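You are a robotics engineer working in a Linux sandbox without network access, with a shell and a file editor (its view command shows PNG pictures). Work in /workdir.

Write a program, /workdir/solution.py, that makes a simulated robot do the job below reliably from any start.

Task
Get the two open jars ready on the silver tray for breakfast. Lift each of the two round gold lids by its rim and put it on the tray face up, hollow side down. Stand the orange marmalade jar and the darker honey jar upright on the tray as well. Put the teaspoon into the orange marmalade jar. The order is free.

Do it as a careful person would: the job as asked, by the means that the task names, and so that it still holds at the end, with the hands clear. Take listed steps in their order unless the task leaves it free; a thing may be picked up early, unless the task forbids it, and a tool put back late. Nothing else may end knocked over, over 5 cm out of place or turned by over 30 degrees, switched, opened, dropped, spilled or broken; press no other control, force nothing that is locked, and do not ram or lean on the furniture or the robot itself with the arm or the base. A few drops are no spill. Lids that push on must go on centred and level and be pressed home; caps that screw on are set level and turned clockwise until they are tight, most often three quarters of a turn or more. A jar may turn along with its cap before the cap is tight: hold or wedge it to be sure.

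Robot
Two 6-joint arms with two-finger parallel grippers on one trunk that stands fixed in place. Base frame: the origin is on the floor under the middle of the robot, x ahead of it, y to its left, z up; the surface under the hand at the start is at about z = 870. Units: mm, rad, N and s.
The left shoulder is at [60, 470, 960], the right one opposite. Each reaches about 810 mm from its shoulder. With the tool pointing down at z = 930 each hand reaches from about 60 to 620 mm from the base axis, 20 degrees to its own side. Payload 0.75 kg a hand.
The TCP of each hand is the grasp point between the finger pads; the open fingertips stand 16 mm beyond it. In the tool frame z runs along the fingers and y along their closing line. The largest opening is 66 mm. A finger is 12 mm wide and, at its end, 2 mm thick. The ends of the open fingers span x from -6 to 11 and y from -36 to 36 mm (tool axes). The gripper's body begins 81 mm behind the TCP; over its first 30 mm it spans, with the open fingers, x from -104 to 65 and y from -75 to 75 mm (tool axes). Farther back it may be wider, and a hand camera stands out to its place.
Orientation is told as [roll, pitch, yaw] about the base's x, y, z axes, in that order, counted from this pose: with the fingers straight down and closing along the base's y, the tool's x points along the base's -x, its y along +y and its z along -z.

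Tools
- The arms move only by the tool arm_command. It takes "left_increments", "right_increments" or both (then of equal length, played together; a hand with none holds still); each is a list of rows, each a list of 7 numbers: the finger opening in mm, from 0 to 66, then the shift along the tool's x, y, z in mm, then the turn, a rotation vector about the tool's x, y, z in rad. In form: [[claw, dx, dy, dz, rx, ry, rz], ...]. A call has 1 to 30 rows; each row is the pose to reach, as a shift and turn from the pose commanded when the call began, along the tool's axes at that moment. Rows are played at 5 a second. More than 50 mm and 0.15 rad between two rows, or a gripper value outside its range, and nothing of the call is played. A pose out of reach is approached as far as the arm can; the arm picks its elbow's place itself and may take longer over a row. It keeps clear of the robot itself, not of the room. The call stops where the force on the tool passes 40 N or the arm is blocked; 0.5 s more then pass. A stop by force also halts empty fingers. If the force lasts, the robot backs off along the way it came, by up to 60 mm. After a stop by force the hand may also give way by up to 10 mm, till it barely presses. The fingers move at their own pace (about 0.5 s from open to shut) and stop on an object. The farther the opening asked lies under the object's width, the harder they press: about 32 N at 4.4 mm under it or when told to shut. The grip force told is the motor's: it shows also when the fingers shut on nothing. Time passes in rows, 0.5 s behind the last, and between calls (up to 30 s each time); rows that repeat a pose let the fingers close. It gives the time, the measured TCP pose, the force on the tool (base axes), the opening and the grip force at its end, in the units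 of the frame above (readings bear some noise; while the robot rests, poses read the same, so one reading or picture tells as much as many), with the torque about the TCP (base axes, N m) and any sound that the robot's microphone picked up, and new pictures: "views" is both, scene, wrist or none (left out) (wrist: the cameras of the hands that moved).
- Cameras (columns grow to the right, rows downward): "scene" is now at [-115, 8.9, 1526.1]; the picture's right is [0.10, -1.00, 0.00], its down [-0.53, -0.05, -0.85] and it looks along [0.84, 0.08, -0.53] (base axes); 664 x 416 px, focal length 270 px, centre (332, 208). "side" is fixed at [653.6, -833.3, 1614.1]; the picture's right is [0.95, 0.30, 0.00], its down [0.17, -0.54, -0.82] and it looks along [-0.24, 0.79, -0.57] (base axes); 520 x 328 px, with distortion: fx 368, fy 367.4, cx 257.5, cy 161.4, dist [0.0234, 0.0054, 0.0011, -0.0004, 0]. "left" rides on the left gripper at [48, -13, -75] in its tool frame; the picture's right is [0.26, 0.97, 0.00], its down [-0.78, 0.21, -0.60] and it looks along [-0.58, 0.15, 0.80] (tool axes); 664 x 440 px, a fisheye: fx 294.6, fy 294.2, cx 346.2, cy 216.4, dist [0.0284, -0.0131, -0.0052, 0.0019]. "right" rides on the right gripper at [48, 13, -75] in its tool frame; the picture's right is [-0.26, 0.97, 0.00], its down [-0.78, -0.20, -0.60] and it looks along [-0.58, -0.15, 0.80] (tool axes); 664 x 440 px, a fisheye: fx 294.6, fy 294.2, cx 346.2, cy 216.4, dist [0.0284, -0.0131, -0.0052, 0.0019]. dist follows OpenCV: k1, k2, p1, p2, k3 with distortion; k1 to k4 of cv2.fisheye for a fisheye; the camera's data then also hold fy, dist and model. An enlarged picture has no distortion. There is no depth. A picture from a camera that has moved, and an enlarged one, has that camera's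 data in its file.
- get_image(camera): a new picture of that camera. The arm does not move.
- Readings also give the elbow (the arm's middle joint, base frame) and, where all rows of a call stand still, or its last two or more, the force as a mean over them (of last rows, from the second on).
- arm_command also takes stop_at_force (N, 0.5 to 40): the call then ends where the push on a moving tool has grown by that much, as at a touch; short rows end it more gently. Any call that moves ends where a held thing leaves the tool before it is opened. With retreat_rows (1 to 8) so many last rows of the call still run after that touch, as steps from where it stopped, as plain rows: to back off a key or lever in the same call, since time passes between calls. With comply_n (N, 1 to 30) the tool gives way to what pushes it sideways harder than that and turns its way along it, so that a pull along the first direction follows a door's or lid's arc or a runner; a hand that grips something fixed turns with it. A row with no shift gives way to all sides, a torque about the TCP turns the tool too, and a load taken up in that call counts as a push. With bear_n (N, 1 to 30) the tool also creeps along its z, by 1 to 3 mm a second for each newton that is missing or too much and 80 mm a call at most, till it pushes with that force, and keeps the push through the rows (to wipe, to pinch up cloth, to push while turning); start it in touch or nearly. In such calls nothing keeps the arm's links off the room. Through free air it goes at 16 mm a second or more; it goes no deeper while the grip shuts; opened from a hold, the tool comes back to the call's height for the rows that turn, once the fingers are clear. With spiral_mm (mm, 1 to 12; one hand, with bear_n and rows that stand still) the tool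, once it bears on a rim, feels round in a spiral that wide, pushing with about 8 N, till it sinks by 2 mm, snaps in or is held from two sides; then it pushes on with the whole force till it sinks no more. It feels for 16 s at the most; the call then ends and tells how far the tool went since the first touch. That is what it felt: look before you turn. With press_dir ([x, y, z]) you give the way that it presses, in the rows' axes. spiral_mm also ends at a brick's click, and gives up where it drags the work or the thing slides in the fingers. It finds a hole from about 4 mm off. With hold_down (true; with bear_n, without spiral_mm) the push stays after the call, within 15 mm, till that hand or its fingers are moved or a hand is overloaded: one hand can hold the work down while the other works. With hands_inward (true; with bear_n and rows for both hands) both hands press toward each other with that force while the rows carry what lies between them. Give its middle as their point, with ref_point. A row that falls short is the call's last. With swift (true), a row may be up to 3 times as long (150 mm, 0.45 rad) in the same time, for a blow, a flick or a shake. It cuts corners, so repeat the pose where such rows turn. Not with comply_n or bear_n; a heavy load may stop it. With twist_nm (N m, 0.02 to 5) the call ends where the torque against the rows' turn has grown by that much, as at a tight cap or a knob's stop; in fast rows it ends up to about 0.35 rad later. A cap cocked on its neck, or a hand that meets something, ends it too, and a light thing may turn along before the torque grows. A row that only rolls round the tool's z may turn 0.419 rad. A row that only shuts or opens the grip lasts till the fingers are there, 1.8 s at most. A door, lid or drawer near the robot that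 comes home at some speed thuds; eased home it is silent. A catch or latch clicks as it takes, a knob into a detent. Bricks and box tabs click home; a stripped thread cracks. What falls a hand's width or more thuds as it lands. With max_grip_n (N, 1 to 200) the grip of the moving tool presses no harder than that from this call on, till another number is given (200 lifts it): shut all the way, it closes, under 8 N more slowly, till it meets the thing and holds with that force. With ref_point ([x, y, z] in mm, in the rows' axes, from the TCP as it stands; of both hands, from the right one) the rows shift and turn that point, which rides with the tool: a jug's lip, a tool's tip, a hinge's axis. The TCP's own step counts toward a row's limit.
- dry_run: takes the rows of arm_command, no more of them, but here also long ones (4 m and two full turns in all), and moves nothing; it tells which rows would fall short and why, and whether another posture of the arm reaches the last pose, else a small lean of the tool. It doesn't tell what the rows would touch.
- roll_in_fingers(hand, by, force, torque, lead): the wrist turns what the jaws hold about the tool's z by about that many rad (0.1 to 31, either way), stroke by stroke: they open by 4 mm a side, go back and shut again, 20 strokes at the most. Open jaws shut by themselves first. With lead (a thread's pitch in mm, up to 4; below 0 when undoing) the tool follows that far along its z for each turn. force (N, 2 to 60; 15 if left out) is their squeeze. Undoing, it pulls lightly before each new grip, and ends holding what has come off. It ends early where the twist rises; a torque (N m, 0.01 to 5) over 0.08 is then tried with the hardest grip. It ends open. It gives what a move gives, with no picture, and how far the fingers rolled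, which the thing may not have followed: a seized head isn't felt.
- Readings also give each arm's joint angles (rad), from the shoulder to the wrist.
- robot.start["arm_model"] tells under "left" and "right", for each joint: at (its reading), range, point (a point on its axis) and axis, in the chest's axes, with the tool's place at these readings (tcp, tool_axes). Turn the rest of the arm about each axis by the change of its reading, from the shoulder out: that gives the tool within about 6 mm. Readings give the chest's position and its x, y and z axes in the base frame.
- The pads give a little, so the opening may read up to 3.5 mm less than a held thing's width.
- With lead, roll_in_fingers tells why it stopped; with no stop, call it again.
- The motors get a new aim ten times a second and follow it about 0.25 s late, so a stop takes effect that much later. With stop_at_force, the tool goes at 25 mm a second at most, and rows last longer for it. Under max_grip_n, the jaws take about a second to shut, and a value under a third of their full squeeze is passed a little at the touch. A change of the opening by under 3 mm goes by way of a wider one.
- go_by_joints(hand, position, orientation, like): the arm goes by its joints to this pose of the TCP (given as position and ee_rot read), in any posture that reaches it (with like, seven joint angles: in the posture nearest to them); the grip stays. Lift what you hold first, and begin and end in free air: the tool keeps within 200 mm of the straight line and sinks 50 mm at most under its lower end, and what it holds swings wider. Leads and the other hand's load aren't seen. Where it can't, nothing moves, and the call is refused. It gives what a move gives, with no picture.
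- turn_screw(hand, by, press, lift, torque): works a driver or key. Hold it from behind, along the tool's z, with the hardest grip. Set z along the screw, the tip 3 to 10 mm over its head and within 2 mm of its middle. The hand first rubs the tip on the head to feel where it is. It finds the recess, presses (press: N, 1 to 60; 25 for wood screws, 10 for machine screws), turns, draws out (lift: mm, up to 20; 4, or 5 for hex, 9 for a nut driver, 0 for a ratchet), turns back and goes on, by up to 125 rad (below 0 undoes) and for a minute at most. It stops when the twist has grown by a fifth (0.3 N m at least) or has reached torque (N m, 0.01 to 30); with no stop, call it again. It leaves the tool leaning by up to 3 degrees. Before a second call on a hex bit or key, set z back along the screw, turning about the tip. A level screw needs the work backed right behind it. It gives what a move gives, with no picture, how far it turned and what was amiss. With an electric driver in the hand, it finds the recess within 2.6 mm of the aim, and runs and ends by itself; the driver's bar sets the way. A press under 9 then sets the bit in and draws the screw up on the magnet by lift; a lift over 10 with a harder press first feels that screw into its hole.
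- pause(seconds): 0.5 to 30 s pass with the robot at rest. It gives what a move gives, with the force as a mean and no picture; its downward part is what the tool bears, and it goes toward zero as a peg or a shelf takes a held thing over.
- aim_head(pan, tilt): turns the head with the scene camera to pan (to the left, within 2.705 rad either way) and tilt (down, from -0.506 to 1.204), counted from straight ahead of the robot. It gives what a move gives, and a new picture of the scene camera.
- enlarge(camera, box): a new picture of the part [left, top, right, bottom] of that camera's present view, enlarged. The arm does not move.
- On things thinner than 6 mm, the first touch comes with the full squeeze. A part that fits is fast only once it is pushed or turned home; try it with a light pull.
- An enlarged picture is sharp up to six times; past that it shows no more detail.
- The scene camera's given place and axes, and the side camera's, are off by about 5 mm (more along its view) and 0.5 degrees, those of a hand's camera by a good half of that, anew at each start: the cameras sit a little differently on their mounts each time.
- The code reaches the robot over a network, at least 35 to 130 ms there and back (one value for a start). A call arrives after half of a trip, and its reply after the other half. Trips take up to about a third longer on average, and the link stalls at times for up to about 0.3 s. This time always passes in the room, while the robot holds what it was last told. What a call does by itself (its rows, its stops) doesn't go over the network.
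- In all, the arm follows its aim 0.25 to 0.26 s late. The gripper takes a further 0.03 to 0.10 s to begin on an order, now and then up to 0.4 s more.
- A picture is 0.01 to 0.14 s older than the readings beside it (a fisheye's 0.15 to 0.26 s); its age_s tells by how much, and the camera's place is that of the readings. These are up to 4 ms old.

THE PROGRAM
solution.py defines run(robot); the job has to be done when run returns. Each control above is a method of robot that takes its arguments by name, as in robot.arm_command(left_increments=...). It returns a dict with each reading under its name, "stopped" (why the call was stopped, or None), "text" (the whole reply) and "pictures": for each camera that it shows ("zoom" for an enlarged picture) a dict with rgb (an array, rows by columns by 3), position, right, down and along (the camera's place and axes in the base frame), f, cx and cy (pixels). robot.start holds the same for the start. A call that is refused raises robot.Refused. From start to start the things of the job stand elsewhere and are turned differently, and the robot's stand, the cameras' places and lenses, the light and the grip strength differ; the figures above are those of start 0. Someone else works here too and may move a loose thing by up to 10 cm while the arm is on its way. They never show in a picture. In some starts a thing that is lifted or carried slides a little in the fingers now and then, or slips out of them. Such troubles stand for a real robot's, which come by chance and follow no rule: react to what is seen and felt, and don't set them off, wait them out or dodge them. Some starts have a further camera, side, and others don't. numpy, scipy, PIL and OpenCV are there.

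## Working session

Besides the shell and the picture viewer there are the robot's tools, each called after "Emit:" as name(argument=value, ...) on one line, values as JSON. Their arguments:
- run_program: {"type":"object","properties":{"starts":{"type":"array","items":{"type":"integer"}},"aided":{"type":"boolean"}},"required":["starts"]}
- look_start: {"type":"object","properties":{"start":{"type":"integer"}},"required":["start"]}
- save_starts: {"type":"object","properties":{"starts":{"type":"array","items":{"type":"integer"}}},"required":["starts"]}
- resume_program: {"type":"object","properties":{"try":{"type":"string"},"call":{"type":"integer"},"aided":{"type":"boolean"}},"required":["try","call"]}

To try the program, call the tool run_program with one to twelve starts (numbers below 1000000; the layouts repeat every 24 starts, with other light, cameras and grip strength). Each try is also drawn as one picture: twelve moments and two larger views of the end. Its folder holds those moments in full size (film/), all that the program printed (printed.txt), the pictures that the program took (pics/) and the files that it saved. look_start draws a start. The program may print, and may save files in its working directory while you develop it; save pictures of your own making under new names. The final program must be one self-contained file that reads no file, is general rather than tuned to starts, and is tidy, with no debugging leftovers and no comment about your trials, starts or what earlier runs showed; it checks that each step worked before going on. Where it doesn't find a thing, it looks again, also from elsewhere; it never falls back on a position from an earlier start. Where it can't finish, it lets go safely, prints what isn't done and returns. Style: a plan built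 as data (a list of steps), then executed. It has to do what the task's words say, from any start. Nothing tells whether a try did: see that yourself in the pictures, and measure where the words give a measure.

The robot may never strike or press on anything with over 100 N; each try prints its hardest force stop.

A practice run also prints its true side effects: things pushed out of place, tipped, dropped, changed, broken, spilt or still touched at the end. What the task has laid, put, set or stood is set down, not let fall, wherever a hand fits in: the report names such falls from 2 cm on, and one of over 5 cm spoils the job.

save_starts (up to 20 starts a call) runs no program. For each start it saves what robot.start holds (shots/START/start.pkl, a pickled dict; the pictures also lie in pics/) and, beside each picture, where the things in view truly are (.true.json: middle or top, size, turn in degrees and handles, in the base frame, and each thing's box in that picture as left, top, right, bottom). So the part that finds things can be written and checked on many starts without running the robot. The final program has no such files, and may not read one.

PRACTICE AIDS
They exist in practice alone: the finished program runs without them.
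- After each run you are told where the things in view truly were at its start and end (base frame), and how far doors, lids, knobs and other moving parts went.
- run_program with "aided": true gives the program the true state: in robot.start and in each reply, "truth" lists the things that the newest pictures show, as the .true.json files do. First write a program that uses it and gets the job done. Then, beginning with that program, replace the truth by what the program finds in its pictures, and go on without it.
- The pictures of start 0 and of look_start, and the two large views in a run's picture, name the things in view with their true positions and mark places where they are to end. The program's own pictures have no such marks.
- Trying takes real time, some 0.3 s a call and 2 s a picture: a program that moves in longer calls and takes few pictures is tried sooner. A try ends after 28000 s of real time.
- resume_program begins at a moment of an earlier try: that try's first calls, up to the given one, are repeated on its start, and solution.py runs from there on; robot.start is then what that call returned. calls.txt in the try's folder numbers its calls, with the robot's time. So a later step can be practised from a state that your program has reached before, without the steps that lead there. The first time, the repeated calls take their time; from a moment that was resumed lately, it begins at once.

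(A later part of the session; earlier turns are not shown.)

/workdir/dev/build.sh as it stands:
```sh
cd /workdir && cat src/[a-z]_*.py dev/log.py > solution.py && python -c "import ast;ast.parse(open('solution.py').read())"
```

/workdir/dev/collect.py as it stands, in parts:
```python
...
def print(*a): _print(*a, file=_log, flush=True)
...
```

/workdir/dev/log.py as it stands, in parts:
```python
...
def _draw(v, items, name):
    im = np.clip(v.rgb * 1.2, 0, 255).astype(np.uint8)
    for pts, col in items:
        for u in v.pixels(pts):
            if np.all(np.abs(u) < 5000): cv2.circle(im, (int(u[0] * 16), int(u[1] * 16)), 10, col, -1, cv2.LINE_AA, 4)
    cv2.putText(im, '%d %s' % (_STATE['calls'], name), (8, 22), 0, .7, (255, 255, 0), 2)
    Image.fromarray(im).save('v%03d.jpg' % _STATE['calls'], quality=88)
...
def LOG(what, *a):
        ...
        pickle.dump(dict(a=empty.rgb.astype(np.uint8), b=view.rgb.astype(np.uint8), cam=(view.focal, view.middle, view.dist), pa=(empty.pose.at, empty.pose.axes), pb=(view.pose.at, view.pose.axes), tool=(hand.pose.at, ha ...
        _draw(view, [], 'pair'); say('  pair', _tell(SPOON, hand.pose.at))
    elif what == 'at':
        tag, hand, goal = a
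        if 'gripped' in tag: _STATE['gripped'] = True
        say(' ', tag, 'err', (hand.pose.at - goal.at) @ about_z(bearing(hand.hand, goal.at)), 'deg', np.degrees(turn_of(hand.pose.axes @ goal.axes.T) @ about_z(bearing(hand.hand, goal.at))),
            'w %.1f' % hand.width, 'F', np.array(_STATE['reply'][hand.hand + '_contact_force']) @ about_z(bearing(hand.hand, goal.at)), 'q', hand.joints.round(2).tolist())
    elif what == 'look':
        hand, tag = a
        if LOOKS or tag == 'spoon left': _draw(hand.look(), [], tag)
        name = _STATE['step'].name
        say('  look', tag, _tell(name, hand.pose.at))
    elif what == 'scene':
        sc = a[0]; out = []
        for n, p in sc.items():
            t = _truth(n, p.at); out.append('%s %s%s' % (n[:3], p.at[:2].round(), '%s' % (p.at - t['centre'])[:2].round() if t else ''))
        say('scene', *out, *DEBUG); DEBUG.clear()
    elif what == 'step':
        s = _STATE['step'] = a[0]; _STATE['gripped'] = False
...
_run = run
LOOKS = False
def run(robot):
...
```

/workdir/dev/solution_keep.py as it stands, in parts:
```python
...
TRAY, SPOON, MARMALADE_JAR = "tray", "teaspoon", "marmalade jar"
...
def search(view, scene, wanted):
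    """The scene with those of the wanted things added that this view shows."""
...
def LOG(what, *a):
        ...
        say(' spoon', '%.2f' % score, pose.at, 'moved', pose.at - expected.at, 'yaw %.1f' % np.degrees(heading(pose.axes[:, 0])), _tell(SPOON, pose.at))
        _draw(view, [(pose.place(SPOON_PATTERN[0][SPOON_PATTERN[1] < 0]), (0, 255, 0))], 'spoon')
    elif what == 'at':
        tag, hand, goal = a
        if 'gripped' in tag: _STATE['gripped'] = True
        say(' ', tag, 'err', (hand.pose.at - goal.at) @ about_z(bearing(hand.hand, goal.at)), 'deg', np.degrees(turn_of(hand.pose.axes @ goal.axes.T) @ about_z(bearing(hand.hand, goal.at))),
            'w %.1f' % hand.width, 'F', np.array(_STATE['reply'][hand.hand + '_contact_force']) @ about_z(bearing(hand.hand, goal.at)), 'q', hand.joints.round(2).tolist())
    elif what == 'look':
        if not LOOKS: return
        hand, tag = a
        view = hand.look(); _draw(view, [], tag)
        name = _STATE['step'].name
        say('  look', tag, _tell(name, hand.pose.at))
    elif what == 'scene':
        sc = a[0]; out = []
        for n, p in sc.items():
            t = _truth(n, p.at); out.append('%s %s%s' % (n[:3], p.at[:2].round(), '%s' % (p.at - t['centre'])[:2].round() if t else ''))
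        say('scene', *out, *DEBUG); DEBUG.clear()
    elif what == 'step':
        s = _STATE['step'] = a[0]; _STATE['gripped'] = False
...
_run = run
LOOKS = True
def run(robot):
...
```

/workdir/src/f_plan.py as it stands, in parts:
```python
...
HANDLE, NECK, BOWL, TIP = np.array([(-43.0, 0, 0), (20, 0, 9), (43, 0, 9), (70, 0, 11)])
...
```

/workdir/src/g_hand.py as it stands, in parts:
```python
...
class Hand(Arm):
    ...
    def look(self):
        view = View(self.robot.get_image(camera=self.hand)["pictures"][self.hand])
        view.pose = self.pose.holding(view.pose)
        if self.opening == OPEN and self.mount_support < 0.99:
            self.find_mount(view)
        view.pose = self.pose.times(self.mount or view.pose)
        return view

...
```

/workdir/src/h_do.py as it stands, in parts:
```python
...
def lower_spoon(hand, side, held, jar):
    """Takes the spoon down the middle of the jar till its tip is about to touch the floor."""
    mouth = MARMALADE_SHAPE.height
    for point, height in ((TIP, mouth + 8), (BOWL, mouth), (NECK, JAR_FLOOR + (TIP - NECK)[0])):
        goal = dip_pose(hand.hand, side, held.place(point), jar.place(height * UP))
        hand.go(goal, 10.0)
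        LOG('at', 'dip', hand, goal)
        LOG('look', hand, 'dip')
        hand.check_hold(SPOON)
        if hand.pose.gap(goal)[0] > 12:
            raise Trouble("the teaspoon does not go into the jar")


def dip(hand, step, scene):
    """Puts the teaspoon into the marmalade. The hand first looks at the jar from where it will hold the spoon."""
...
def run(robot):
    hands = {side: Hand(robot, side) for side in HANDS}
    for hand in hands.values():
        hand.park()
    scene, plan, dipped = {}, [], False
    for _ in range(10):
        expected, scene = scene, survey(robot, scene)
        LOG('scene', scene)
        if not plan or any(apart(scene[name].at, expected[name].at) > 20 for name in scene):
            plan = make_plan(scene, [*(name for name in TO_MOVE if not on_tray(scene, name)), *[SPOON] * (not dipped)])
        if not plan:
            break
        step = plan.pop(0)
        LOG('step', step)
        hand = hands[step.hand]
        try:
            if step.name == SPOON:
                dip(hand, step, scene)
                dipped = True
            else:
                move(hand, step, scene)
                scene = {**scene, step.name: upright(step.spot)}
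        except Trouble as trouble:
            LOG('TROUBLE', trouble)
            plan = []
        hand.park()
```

View /workdir/dev/m.png

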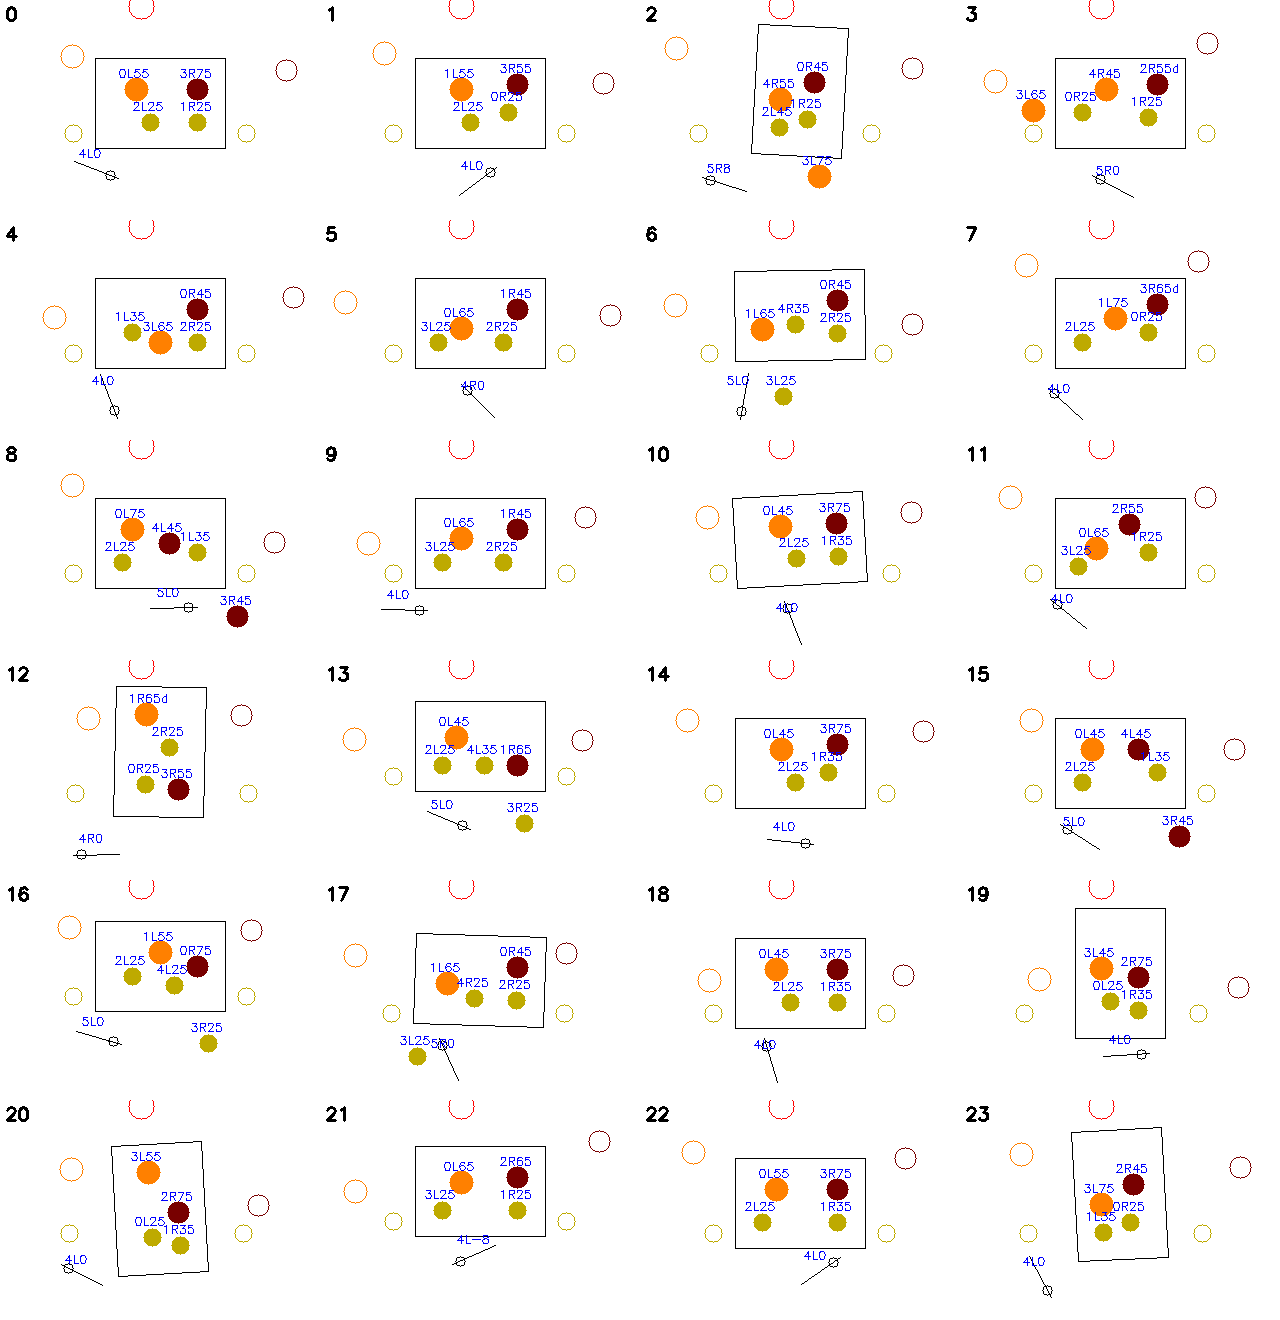

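```bash
cd /workdir && python - <<'E'
p='/workdir/dev/log.py'; s=open(p).read()
s=s.replace("""        if not LOOKS: return
        hand, tag = a
        view = hand.look(); _draw(view, [], tag)
""","""        hand, tag = a
        if LOOKS or tag == 'spoon left': _draw(hand.look(), [], tag)
""").replace("LOOKS = True","LOOKS = False")
open(p,'w').write(s)
p='/workdir/src/h_do.py'; s=open(p).read()
s=s.replace("JAR_FLOOR + 3 + (TIP","JAR_FLOOR + (TIP")
s=s.replace("""            if step.name == SPOON:
                dipped = True
                dip(hand, step, scene)
""","""            if step.name == SPOON:
                dip(hand, step, scene)
                dipped = True
""")
open(p,'w').write(s)
E
sh dev/build.sh
cat > dev/sum.py <<'E'
import sys,glob,re
for r in sorted(glob.glob('/workdir/runs/'+sys.argv[1]+'*'),key=lambda r:int(r.split('start')[1])):
    L=open(r+'/log.txt').read().split('\n')
    steps=[l.split('STEP ')[1].split() for l in L if 'STEP' in l]
    print(r.split('/')[-1],'t',L[-2].split()[1] if L[-2].strip() else '?',' '.join(s[0][:3]+(s[2][0] if s[0]!='teaspoon' else s[1][0]).upper() for s in steps))
    for l in L:
        if re.search('TROUBLE|STOPPED|SOUND|Error|MOVED|NOTE',l): print('    ',l[:int(sys.argv[2]) if len(sys.argv)>2 else 150])
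E
```

```text
(no output)
```

Emit:
run_program(starts=[1,2,3,4,5,6,7,8], aided=true)

```text
start 1: the program ran to its end; ended at 339 s after 172 calls; force stops 0; side effects: none; picture: runs/021_start1/film.png
truly, at the start (base frame, mm): lid middle [470.0, 274.0, 877.0], turned -180.0 degrees; baking tray middle [560.0, 14.0, 879.0], turned -90.0 degrees; lid middle [470.0, -246.0, 877.0], turned -180.0 degrees; honey jar middle [619.0, -357.0, 918.0], turned 115.0 degrees; orange marmalade jar middle [709.0, 302.0, 921.0], turned -144.0 degrees; teaspoon middle [325.0, 20.0, 877.0], turned -54.0 degrees
truly, at the end (base frame, mm): lid middle [507.0, 39.0, 881.0], turned 161.0 degrees; baking tray middle [560.0, 14.0, 879.0], turned -90.0 degrees; lid middle [535.0, -69.0, 881.0], turned -168.0 degrees; honey jar middle [618.0, -99.0, 922.0], turned 138.0 degrees; orange marmalade jar middle [603.0, 72.0, 925.0], turned -168.0 degrees; teaspoon middle [325.0, 20.0, 877.0], turned -54.0 degrees; hob power key middle [399.0, -775.0, 874.0], slid to -0.0 (shut 0.0, open 2.0); hob minus key middle [399.0, -815.0, 874.0], slid to -0.0 (shut 0.0, open 2.0); hob plus key middle [399.0, -855.0, 874.0], slid to -0.0 (shut 0.0, open 2.0); hob one zone key middle [399.0, -915.0, 874.0], slid to -0.0 (shut 0.0, open 2.0)
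truly, parts that move: hob power key slides from 0 (shut) to 2 (open) mm: -0 at the start, -0 to -0 on the way, -0 at the end; hob minus key slides from 0 (shut) to 2 (open) mm: -0 at the start, -0 to -0 on the way, -0 at the end; hob plus key slides from 0 (shut) to 2 (open) mm: -0 at the start, -0 to -0 on the way, -0 at the end; hob one zone key slides from 0 (shut) to 2 (open) mm: -0 at the start, -0 to -0 on the way, -0 at the end; island upper wide drawer slides from 0 (shut) to 430 (open) mm: 0 at the start, 0 to 0 on the way, 0 at the end

start 2: the program ran to its end; ended at 328 s after 166 calls; force stops 0; side effects: none; picture: runs/021_start2/film.png
truly, at the start (base frame, mm): lid middle [470.0, 164.0, 877.0], turned 180.0 degrees; baking tray middle [596.0, -141.0, 879.0], turned -3.0 degrees; lid middle [470.0, -356.0, 877.0], turned 180.0 degrees; honey jar middle [666.0, -478.0, 918.0], turned -40.0 degrees; orange marmalade jar middle [724.0, 230.0, 921.0], turned -118.0 degrees; teaspoon middle [316.0, 86.0, 877.0], turned 72.0 degrees
truly, at the end (base frame, mm): lid middle [484.0, -82.0, 881.0], turned 164.0 degrees; baking tray middle [596.0, -141.0, 879.0], turned -3.0 degrees; lid middle [511.0, -160.0, 881.0], turned -161.0 degrees; honey jar middle [625.0, -176.0, 922.0], turned -15.0 degrees; orange marmalade jar middle [724.0, 230.0, 921.0], turned -118.0 degrees; teaspoon middle [316.0, 86.0, 877.0], turned 72.0 degrees; hob power key middle [399.0, -925.0, 874.0], slid to -0.0 (shut 0.0, open 2.0)
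truly, parts that move: hob power key slides from 0 (shut) to 2 (open) mm: -0 at the start, -0 to -0 on the way, -0 at the end; island upper wide drawer slides from 0 (shut) to 430 (open) mm: 0 at the start, 0 to 0 on the way, 0 at the end

start 3: the program ran to its end; ended at 390 s after 223 calls; force stops 0; side effects: none; picture: runs/021_start3/film.png
truly, at the start (base frame, mm): lid middle [470.0, -39.0, 877.0], turned -180.0 degrees; baking tray middle [560.0, -299.0, 879.0], turned -90.0 degrees; lid middle [470.0, -559.0, 877.0], turned -180.0 degrees; honey jar middle [740.0, -561.0, 918.0], turned -34.0 degrees; orange marmalade jar middle [627.0, 76.0, 921.0], turned 118.0 degrees; teaspoon middle [310.0, -279.0, 877.0], turned 61.0 degrees
truly, at the end (base frame, mm): lid middle [539.0, -189.0, 881.0], turned 164.0 degrees; baking tray middle [560.0, -299.0, 879.0], turned -90.0 degrees; lid middle [522.0, -382.0, 881.0], turned -157.0 degrees; honey jar middle [618.0, -413.0, 922.0], turned -22.0 degrees; orange marmalade jar middle [627.0, -263.0, 925.0], turned 98.0 degrees; teaspoon middle [638.0, -263.0, 945.0], turned -164.0 degrees
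truly, parts that move: island upper wide drawer slides from 0 (shut) to 430 (open) mm: 0 at the start, 0 to 0 on the way, 0 at the end

start 4: the program ran to its end; ended at 385 s after 221 calls; force stops 0; side effects: orange marmalade jar was let fall 2 cm into its place; picture: runs/021_start4/film.png
truly, at the start (base frame, mm): lid middle [470.0, 200.0, 877.0], turned -180.0 degrees; baking tray middle [560.0, -60.0, 879.0], turned -90.0 degrees; lid middle [470.0, -320.0, 877.0], turned -180.0 degrees; honey jar middle [639.0, -460.0, 918.0], turned 69.0 degrees; orange marmalade jar middle [579.0, 256.0, 921.0], turned -62.0 degrees; teaspoon middle [340.0, 93.0, 877.0], turned -159.0 degrees
truly, at the end (base frame, mm): lid middle [534.0, 24.0, 881.0], turned 170.0 degrees; baking tray middle [560.0, -60.0, 879.0], turned -90.0 degrees; lid middle [505.0, -168.0, 881.0], turned -170.0 degrees; honey jar middle [604.0, -168.0, 922.0], turned 99.0 degrees; orange marmalade jar middle [502.0, -66.0, 925.0], turned -88.0 degrees; teaspoon middle [505.0, -75.0, 944.0], turned 155.0 degrees; hob power key middle [399.0, -925.0, 874.0], slid to -0.0 (shut 0.0, open 2.0)
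truly, parts that move: hob power key slides from 0 (shut) to 2 (open) mm: -0 at the start, -0 to -0 on the way, -0 at the end; island upper wide drawer slides from 0 (shut) to 430 (open) mm: 0 at the start, 0 to 0 on the way, 0 at the end

start 5: the program ran to its end; ended at 285 s after 161 calls; force stops 0; side effects: none; picture: runs/021_start5/film.png
truly, at the start (base frame, mm): lid middle [470.0, 205.0, 877.0], turned 180.0 degrees; baking tray middle [560.0, -55.0, 879.0], turned -90.0 degrees; lid middle [470.0, -315.0, 877.0], turned 180.0 degrees; honey jar middle [584.0, -445.0, 918.0], turned 123.0 degrees; orange marmalade jar middle [624.0, 350.0, 921.0], turned -155.0 degrees; teaspoon middle [327.0, -49.0, 877.0], turned 44.0 degrees
truly, at the end (base frame, mm): lid middle [506.0, 69.0, 881.0], turned 168.0 degrees; baking tray middle [560.0, -55.0, 879.0], turned -90.0 degrees; lid middle [508.0, -128.0, 881.0], turned -165.0 degrees; honey jar middle [606.0, -170.0, 922.0], turned 144.0 degrees; orange marmalade jar middle [550.0, -6.0, 925.0], turned 178.0 degrees; teaspoon middle [559.0, -5.0, 943.0], turned -100.0 degrees; hob power key middle [399.0, -875.0, 874.0], slid to -0.0 (shut 0.0, open 2.0); hob minus key middle [399.0, -915.0, 874.0], slid to -0.0 (shut 0.0, open 2.0)
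truly, parts that move: hob power key slides from 0 (shut) to 2 (open) mm: -0 at the start, -0 to -0 on the way, -0 at the end; hob minus key slides from 0 (shut) to 2 (open) mm: -0 at the start, -0 to -0 on the way, -0 at the end; island upper wide drawer slides from 0 (shut) to 430 (open) mm: 0 at the start, 0 to 0 on the way, 0 at the end

start 6: the program ran to its end; ended at 331 s after 188 calls; force stops 0; side effects: none; picture: runs/021_start6/film.png
truly, at the start (base frame, mm): lid middle [470.0, 142.0, 877.0], turned 180.0 degrees; baking tray middle [584.0, -129.0, 879.0], turned 91.0 degrees; lid middle [470.0, -378.0, 877.0], turned 180.0 degrees; honey jar middle [557.0, -466.0, 918.0], turned 18.0 degrees; orange marmalade jar middle [615.0, 244.0, 921.0], turned 155.0 degrees; teaspoon middle [340.0, 38.0, 877.0], turned 170.0 degrees
truly, at the end (base frame, mm): lid middle [556.0, -116.0, 881.0], turned 138.0 degrees; baking tray middle [584.0, -129.0, 879.0], turned 91.0 degrees; lid middle [532.0, -243.0, 881.0], turned -166.0 degrees; honey jar middle [633.0, -241.0, 922.0], turned 39.0 degrees; orange marmalade jar middle [539.0, -17.0, 925.0], turned 130.0 degrees; teaspoon middle [546.0, -22.0, 944.0], turned 156.0 degrees
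truly, parts that move: island upper wide drawer slides from 0 (shut) to 430 (open) mm: 0 at the start, 0 to 0 on the way, 0 at the end

start 7: the program ran to its end; ended at 293 s after 165 calls; force stops 0; side effects: none; picture: runs/021_start7/film.png
truly, at the start (base frame, mm): lid middle [470.0, 212.0, 877.0], turned 180.0 degrees; baking tray middle [560.0, -48.0, 879.0], turned -90.0 degrees; lid middle [470.0, -308.0, 877.0], turned 180.0 degrees; honey jar middle [746.0, -283.0, 918.0], turned -2.0 degrees; orange marmalade jar middle [734.0, 234.0, 921.0], turned -39.0 degrees; teaspoon middle [318.0, 116.0, 877.0], turned 47.0 degrees
truly, at the end (base frame, mm): lid middle [506.0, 62.0, 881.0], turned 169.0 degrees; baking tray middle [560.0, -48.0, 879.0], turned -90.0 degrees; lid middle [533.0, -129.0, 881.0], turned -167.0 degrees; honey jar middle [614.0, -161.0, 922.0], turned 13.0 degrees; orange marmalade jar middle [578.0, -41.0, 925.0], turned -63.0 degrees; teaspoon middle [583.0, -46.0, 943.0], turned 111.0 degrees; hob power key middle [399.0, -875.0, 874.0], slid to -0.0 (shut 0.0, open 2.0); hob minus key middle [399.0, -915.0, 874.0], slid to -0.0 (shut 0.0, open 2.0)
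truly, parts that move: hob power key slides from 0 (shut) to 2 (open) mm: -0 at the start, -0 to -0 on the way, -0 at the end; hob minus key slides from 0 (shut) to 2 (open) mm: -0 at the start, -0 to -0 on the way, -0 at the end; island upper wide drawer slides from 0 (shut) to 430 (open) mm: 0 at the start, 0 to 0 on the way, 0 at the end

start 8: the program ran to its end; ended at 317 s after 114 calls; force stops 0; side effects: none; picture: runs/021_start8/film.png
truly, at the start (base frame, mm): lid middle [470.0, 453.0, 877.0], turned -180.0 degrees; baking tray middle [560.0, 193.0, 879.0], turned -90.0 degrees; lid middle [470.0, -67.0, 877.0], turned -180.0 degrees; honey jar middle [562.0, -149.0, 918.0], turned 68.0 degrees; orange marmalade jar middle [734.0, 457.0, 921.0], turned 32.0 degrees; teaspoon middle [366.0, 151.0, 877.0], turned -89.0 degrees
truly, at the end (base frame, mm): lid middle [470.0, 453.0, 877.0], turned -180.0 degrees; baking tray middle [560.0, 193.0, 879.0], turned -90.0 degrees; lid middle [470.0, -67.0, 877.0], turned -180.0 degrees; honey jar middle [562.0, -149.0, 918.0], turned 68.0 degrees; orange marmalade jar middle [734.0, 457.0, 921.0], turned 32.0 degrees; teaspoon middle [366.0, 151.0, 877.0], turned -89.0 degrees; hob power key middle [399.0, -825.0, 874.0], slid to -0.0 (shut 0.0, open 2.0); hob minus key middle [399.0, -865.0, 874.0], slid to -0.0 (shut 0.0, open 2.0); hob plus key middle [399.0, -905.0, 874.0], slid to -0.0 (shut 0.0, open 2.0)
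truly, parts that move: hob power key slides from 0 (shut) to 2 (open) mm: -0 at the start, -0 to -0 on the way, -0 at the end; hob minus key slides from 0 (shut) to 2 (open) mm: -0 at the start, -0 to -0 on the way, -0 at the end; hob plus key slides from 0 (shut) to 2 (open) mm: -0 at the start, -0 to -0 on the way, -0 at the end
```

```bash
cd /workdir && python dev/sum.py 021 170
```

```text
021_start1 t 329 secR marL firL honR teaL teaL teaL teaL teaL teaL
     124   221 TROUBLE the left hand does not see the marmalade jar where it was
     133   243 TROUBLE the left hand does not see the marmalade jar where it was
     142   264 TROUBLE the left hand does not see the marmalade jar where it was
     151   286 TROUBLE the left hand does not see the marmalade jar where it was
     160   307 TROUBLE the left hand does not see the marmalade jar where it was
     169   329 TROUBLE the left hand does not see the marmalade jar where it was
021_start2 t 322 honR secR firL marL marL marL marL marL marL marL
      98   177 TROUBLE the left hand does not see the marmalade jar where it was
     109   202 TROUBLE the left hand does not see the marmalade jar where it was
     120   226 TROUBLE the left hand does not see the marmalade jar where it was
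     131   249 TROUBLE the left hand does not see the marmalade jar where it was
     142   274 TROUBLE the left hand does not see the marmalade jar where it was
     153   298 TROUBLE the left hand does not see the marmalade jar where it was
     164   322 TROUBLE the left hand does not see the marmalade jar where it was
021_start3 t 390 firR secR honR marL marL marL marR teaR
     107   181 TROUBLE the left hand does not see the marmalade jar where it was
     124   209 TROUBLE the left hand does not see the marmalade jar where it was
     204   349 MOVED teaspoon [310.0, -279.0, 877.0] -> [313.0, -280.0, 878.0] yaw 61.0 -> 62.0 tilt 5
021_start4 t 384 firL honR secR marL marL marL teaL teaL
     101   170 TROUBLE the left hand does not see the marmalade jar where it was
     114   192 TROUBLE the left hand does not see the marmalade jar where it was
     171   291 MOVED teaspoon [340.0, 93.0, 877.0] -> [341.0, 90.0, 877.0] yaw -159.0 -> -159.0 tilt 13
     176   299 TROUBLE the teaspoon is not in the left hand
     203   347 MOVED teaspoon [341.0, 90.0, 877.0] -> [342.0, 88.0, 877.0] yaw -159.0 -> -159.0 tilt 8
021_start5 t 284 marL honR secR firL teaR
021_start6 t 331 honR marL secR firL firR teaL
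021_start7 t 293 secR marL firL honR teaL
021_start8 t 310 marL marL marL marL marL marL marL marL marL marL
      13    33 TROUBLE the left hand does not see the marmalade jar where it was
      24    64 TROUBLE the left hand does not see the marmalade jar where it was
      35    95 TROUBLE the left hand does not see the marmalade jar where it was
      46   126 TROUBLE the left hand does not see the marmalade jar where it was
      57   157 TROUBLE the left hand does not see the marmalade jar where it was
      68   188 TROUBLE the left hand does not see the marmalade jar where it was
      79   218 TROUBLE the left hand does not see the marmalade jar where it was
      90   249 TROUBLE the left hand does not see the marmalade jar where it was
     101   280 TROUBLE the left hand does not see the marmalade jar where it was
     112   310 TROUBLE the left hand does not see the marmalade jar where it was
```

```bash
cd /workdir && for s in 1 2 3 4 8; do echo == $s; grep -B3 TROUBLE runs/021_start$s/log.txt | grep -E "sight|STEP" | head -5 | cut -c1-190; done
cat > dev/sh2.py <<'E'
import sys,glob
from PIL import Image
cols=int(sys.argv[1]); K=float(sys.argv[2]); fs=[]
for a in sys.argv[3:]:
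    r,s,calls=a.split(':')
    fs+=['/workdir/runs/%s_start%s/v%03d.jpg'%(r,s,int(c)) for c in calls.split(',')]
w,h=int(664*K),int(440*K)
W=Image.new('RGB',(w*cols,h*((len(fs)+cols-1)//cols)))
for k,f in enumerate(fs): W.paste(Image.open(f).resize((w,h),Image.LANCZOS),(w*(k%cols),h*(k//cols)))
W.save('/workdir/dev/m.png')
E
```

```text
== 1
121   212 STEP teaspoon left 0 0.0 0.0 None
124   221  sight marmalade jar sup 0.97 vis 1.00 cov 0.10 at [610.3  75.4 875.8] moved [7.3 3.4 5.8] tilt [-1.7 -2.4] mount 0.95 true [603.0, 72.0] foot [874.0, 977.0] tilt 0 yaw -168.0
130   233 STEP teaspoon left 0 0.0 0.0 None
133   243  sight marmalade jar sup 0.94 vis 1.00 cov 0.10 at [609.8  75.8 875.4] moved [6.8 3.8 5.4] tilt [-1.5 -2.2] mount 0.95 true [603.0, 72.0] foot [874.0, 977.0] tilt 0 yaw -168.0
139   254 STEP teaspoon left 0 0.0 0.0 None
== 2
 92   162 STEP marmalade jar left 75 0.0 0 [ 340. -200.  870.]
 95   171  sight marmalade jar sup 0.53 vis 0.43 cov 0.03 at [717.1 232.7 853.5] moved [ -6.9   2.7 -16.5] tilt [2.8 2.1] mount 1.00 true [724.0, 230.0] foot [870.0, 973.0] tilt 0 yaw -118.0
103   185 STEP marmalade jar left 75 0.0 0 [571.7 -69.6 870. ]
106   195  sight marmalade jar sup 0.49 vis 0.42 cov 0.03 at [717.1 232.9 853.3] moved [ -6.9   2.9 -16.7] tilt [2.6 1.7] mount 1.00 true [724.0, 230.0] foot [870.0, 973.0] tilt 0 yaw -118.0
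114   209 STEP marmalade jar left 75 0.0 0 [571.7 -69.6 870. ]
== 3
100   171  sight marmalade jar sup 0.78 vis 0.65 cov 0.58 at [626.4  77.9 873.6] moved [-0.6  1.9  3.6] tilt [-3.1 -3.3] mount 0.00 true [627.0, 76.0] foot [870.0, 973.0] tilt 0 yaw 118.0
102   173  sight marmalade jar sup 0.68 vis 0.64 cov 0.49 at [626.   74.7 872.3] moved [-0.4 -3.2 -1.3] tilt [-4.7 -4.1] mount 0.00 true [627.0, 76.0] foot [870.0, 973.0] tilt 0 yaw 118.0
104   175  sight marmalade jar sup 0.54 vis 0.64 cov 0.50 at [625.1  74.3 872.2] moved [-0.8 -0.4 -0.1] tilt [-4.2 -3.2] mount 0.00 true [627.0, 76.0] foot [870.0, 973.0] tilt 0 yaw 118.0
117   200  sight marmalade jar sup 0.62 vis 0.64 cov 0.50 at [626.1  74.5 873.3] moved [-0.1 -3.5  0.2] tilt [-4.7 -4.2] mount 0.00 true [627.0, 76.0] foot [870.0, 973.0] tilt 0 yaw 118.0
119   201  sight marmalade jar sup 0.60 vis 0.64 cov 0.50 at [624.6  74.6 871.6] moved [-1.5  0.  -1.7] tilt [-4.2 -3. ] mount 0.00 true [627.0, 76.0] foot [870.0, 973.0] tilt 0 yaw 118.0
== 4
 93   153 STEP marmalade jar left 65 0.0 0 [504. -60. 870.]
 96   161  sight marmalade jar sup 0.61 vis 0.75 cov 0.39 at [581.2 257.2 883.5] moved [ 2.2  1.2 13.5] tilt [-3.7  2.6] mount 0.95 true [579.0, 256.0] foot [870.0, 973.0] tilt 0 yaw -62.0
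 98   163  sight marmalade jar sup 0.45 vis 0.69 cov 0.34 at [587.3 257.5 892.2] moved [6.  0.3 8.7] tilt [-5.8  2.9] mount 0.95 true [579.0, 256.0] foot [870.0, 973.0] tilt 0 yaw -62.0
106   176 STEP marmalade jar left 65 0.0 0 [504. -60. 870.]
109   184  sight marmalade jar sup 0.64 vis 0.75 cov 0.38 at [581.5 257.4 883.3] moved [ 2.5  1.4 13.3] tilt [-3.6  2.6] mount 0.95 true [579.0, 256.0] foot [870.0, 973.0] tilt 0 yaw -62.0
== 8
  7     9 STEP marmalade jar left 75 0.0 0 [602. 277. 870.]
 10    27  sight marmalade jar sup 0.36 vis 0.58 cov 0.24 at [739.6 477.3 873.5] moved [ 5.6 20.3  3.5] tilt [-1.5 -0.8] mount 0.00 true [734.0, 457.0] foot [870.0, 973.0] tilt 0 yaw 32.0
 18    40 STEP marmalade jar left 75 0.0 0 [602. 277. 870.]
 21    58  sight marmalade jar sup 0.36 vis 0.58 cov 0.23 at [739.2 477.7 872.7] moved [ 5.2 20.7  2.7] tilt [-1.5 -1.1] mount 0.00 true [734.0, 457.0] foot [870.0, 973.0] tilt 0 yaw 32.0
 29    72 STEP marmalade jar left 75 0.0 0 [602. 277. 870.]
```

```bash
cd /workdir && python dev/sh2.py 3 0.9 021:1:124 021:2:95 021:3:100,104 021:4:96,98 021:8:10; grep -h "sight" runs/021*/log.txt | awk '{print $4, $7, $9, $11}' | awk '{k=$1; n[k]++; if($2<0.7) a[k]++; if($2<0.6) b[k]++} END {for (k in n) print k, n[k], a[k], b[k]}'
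```

```text
first 26  
marmalade 69 43 27
second 24  
honey 24 5 2
```

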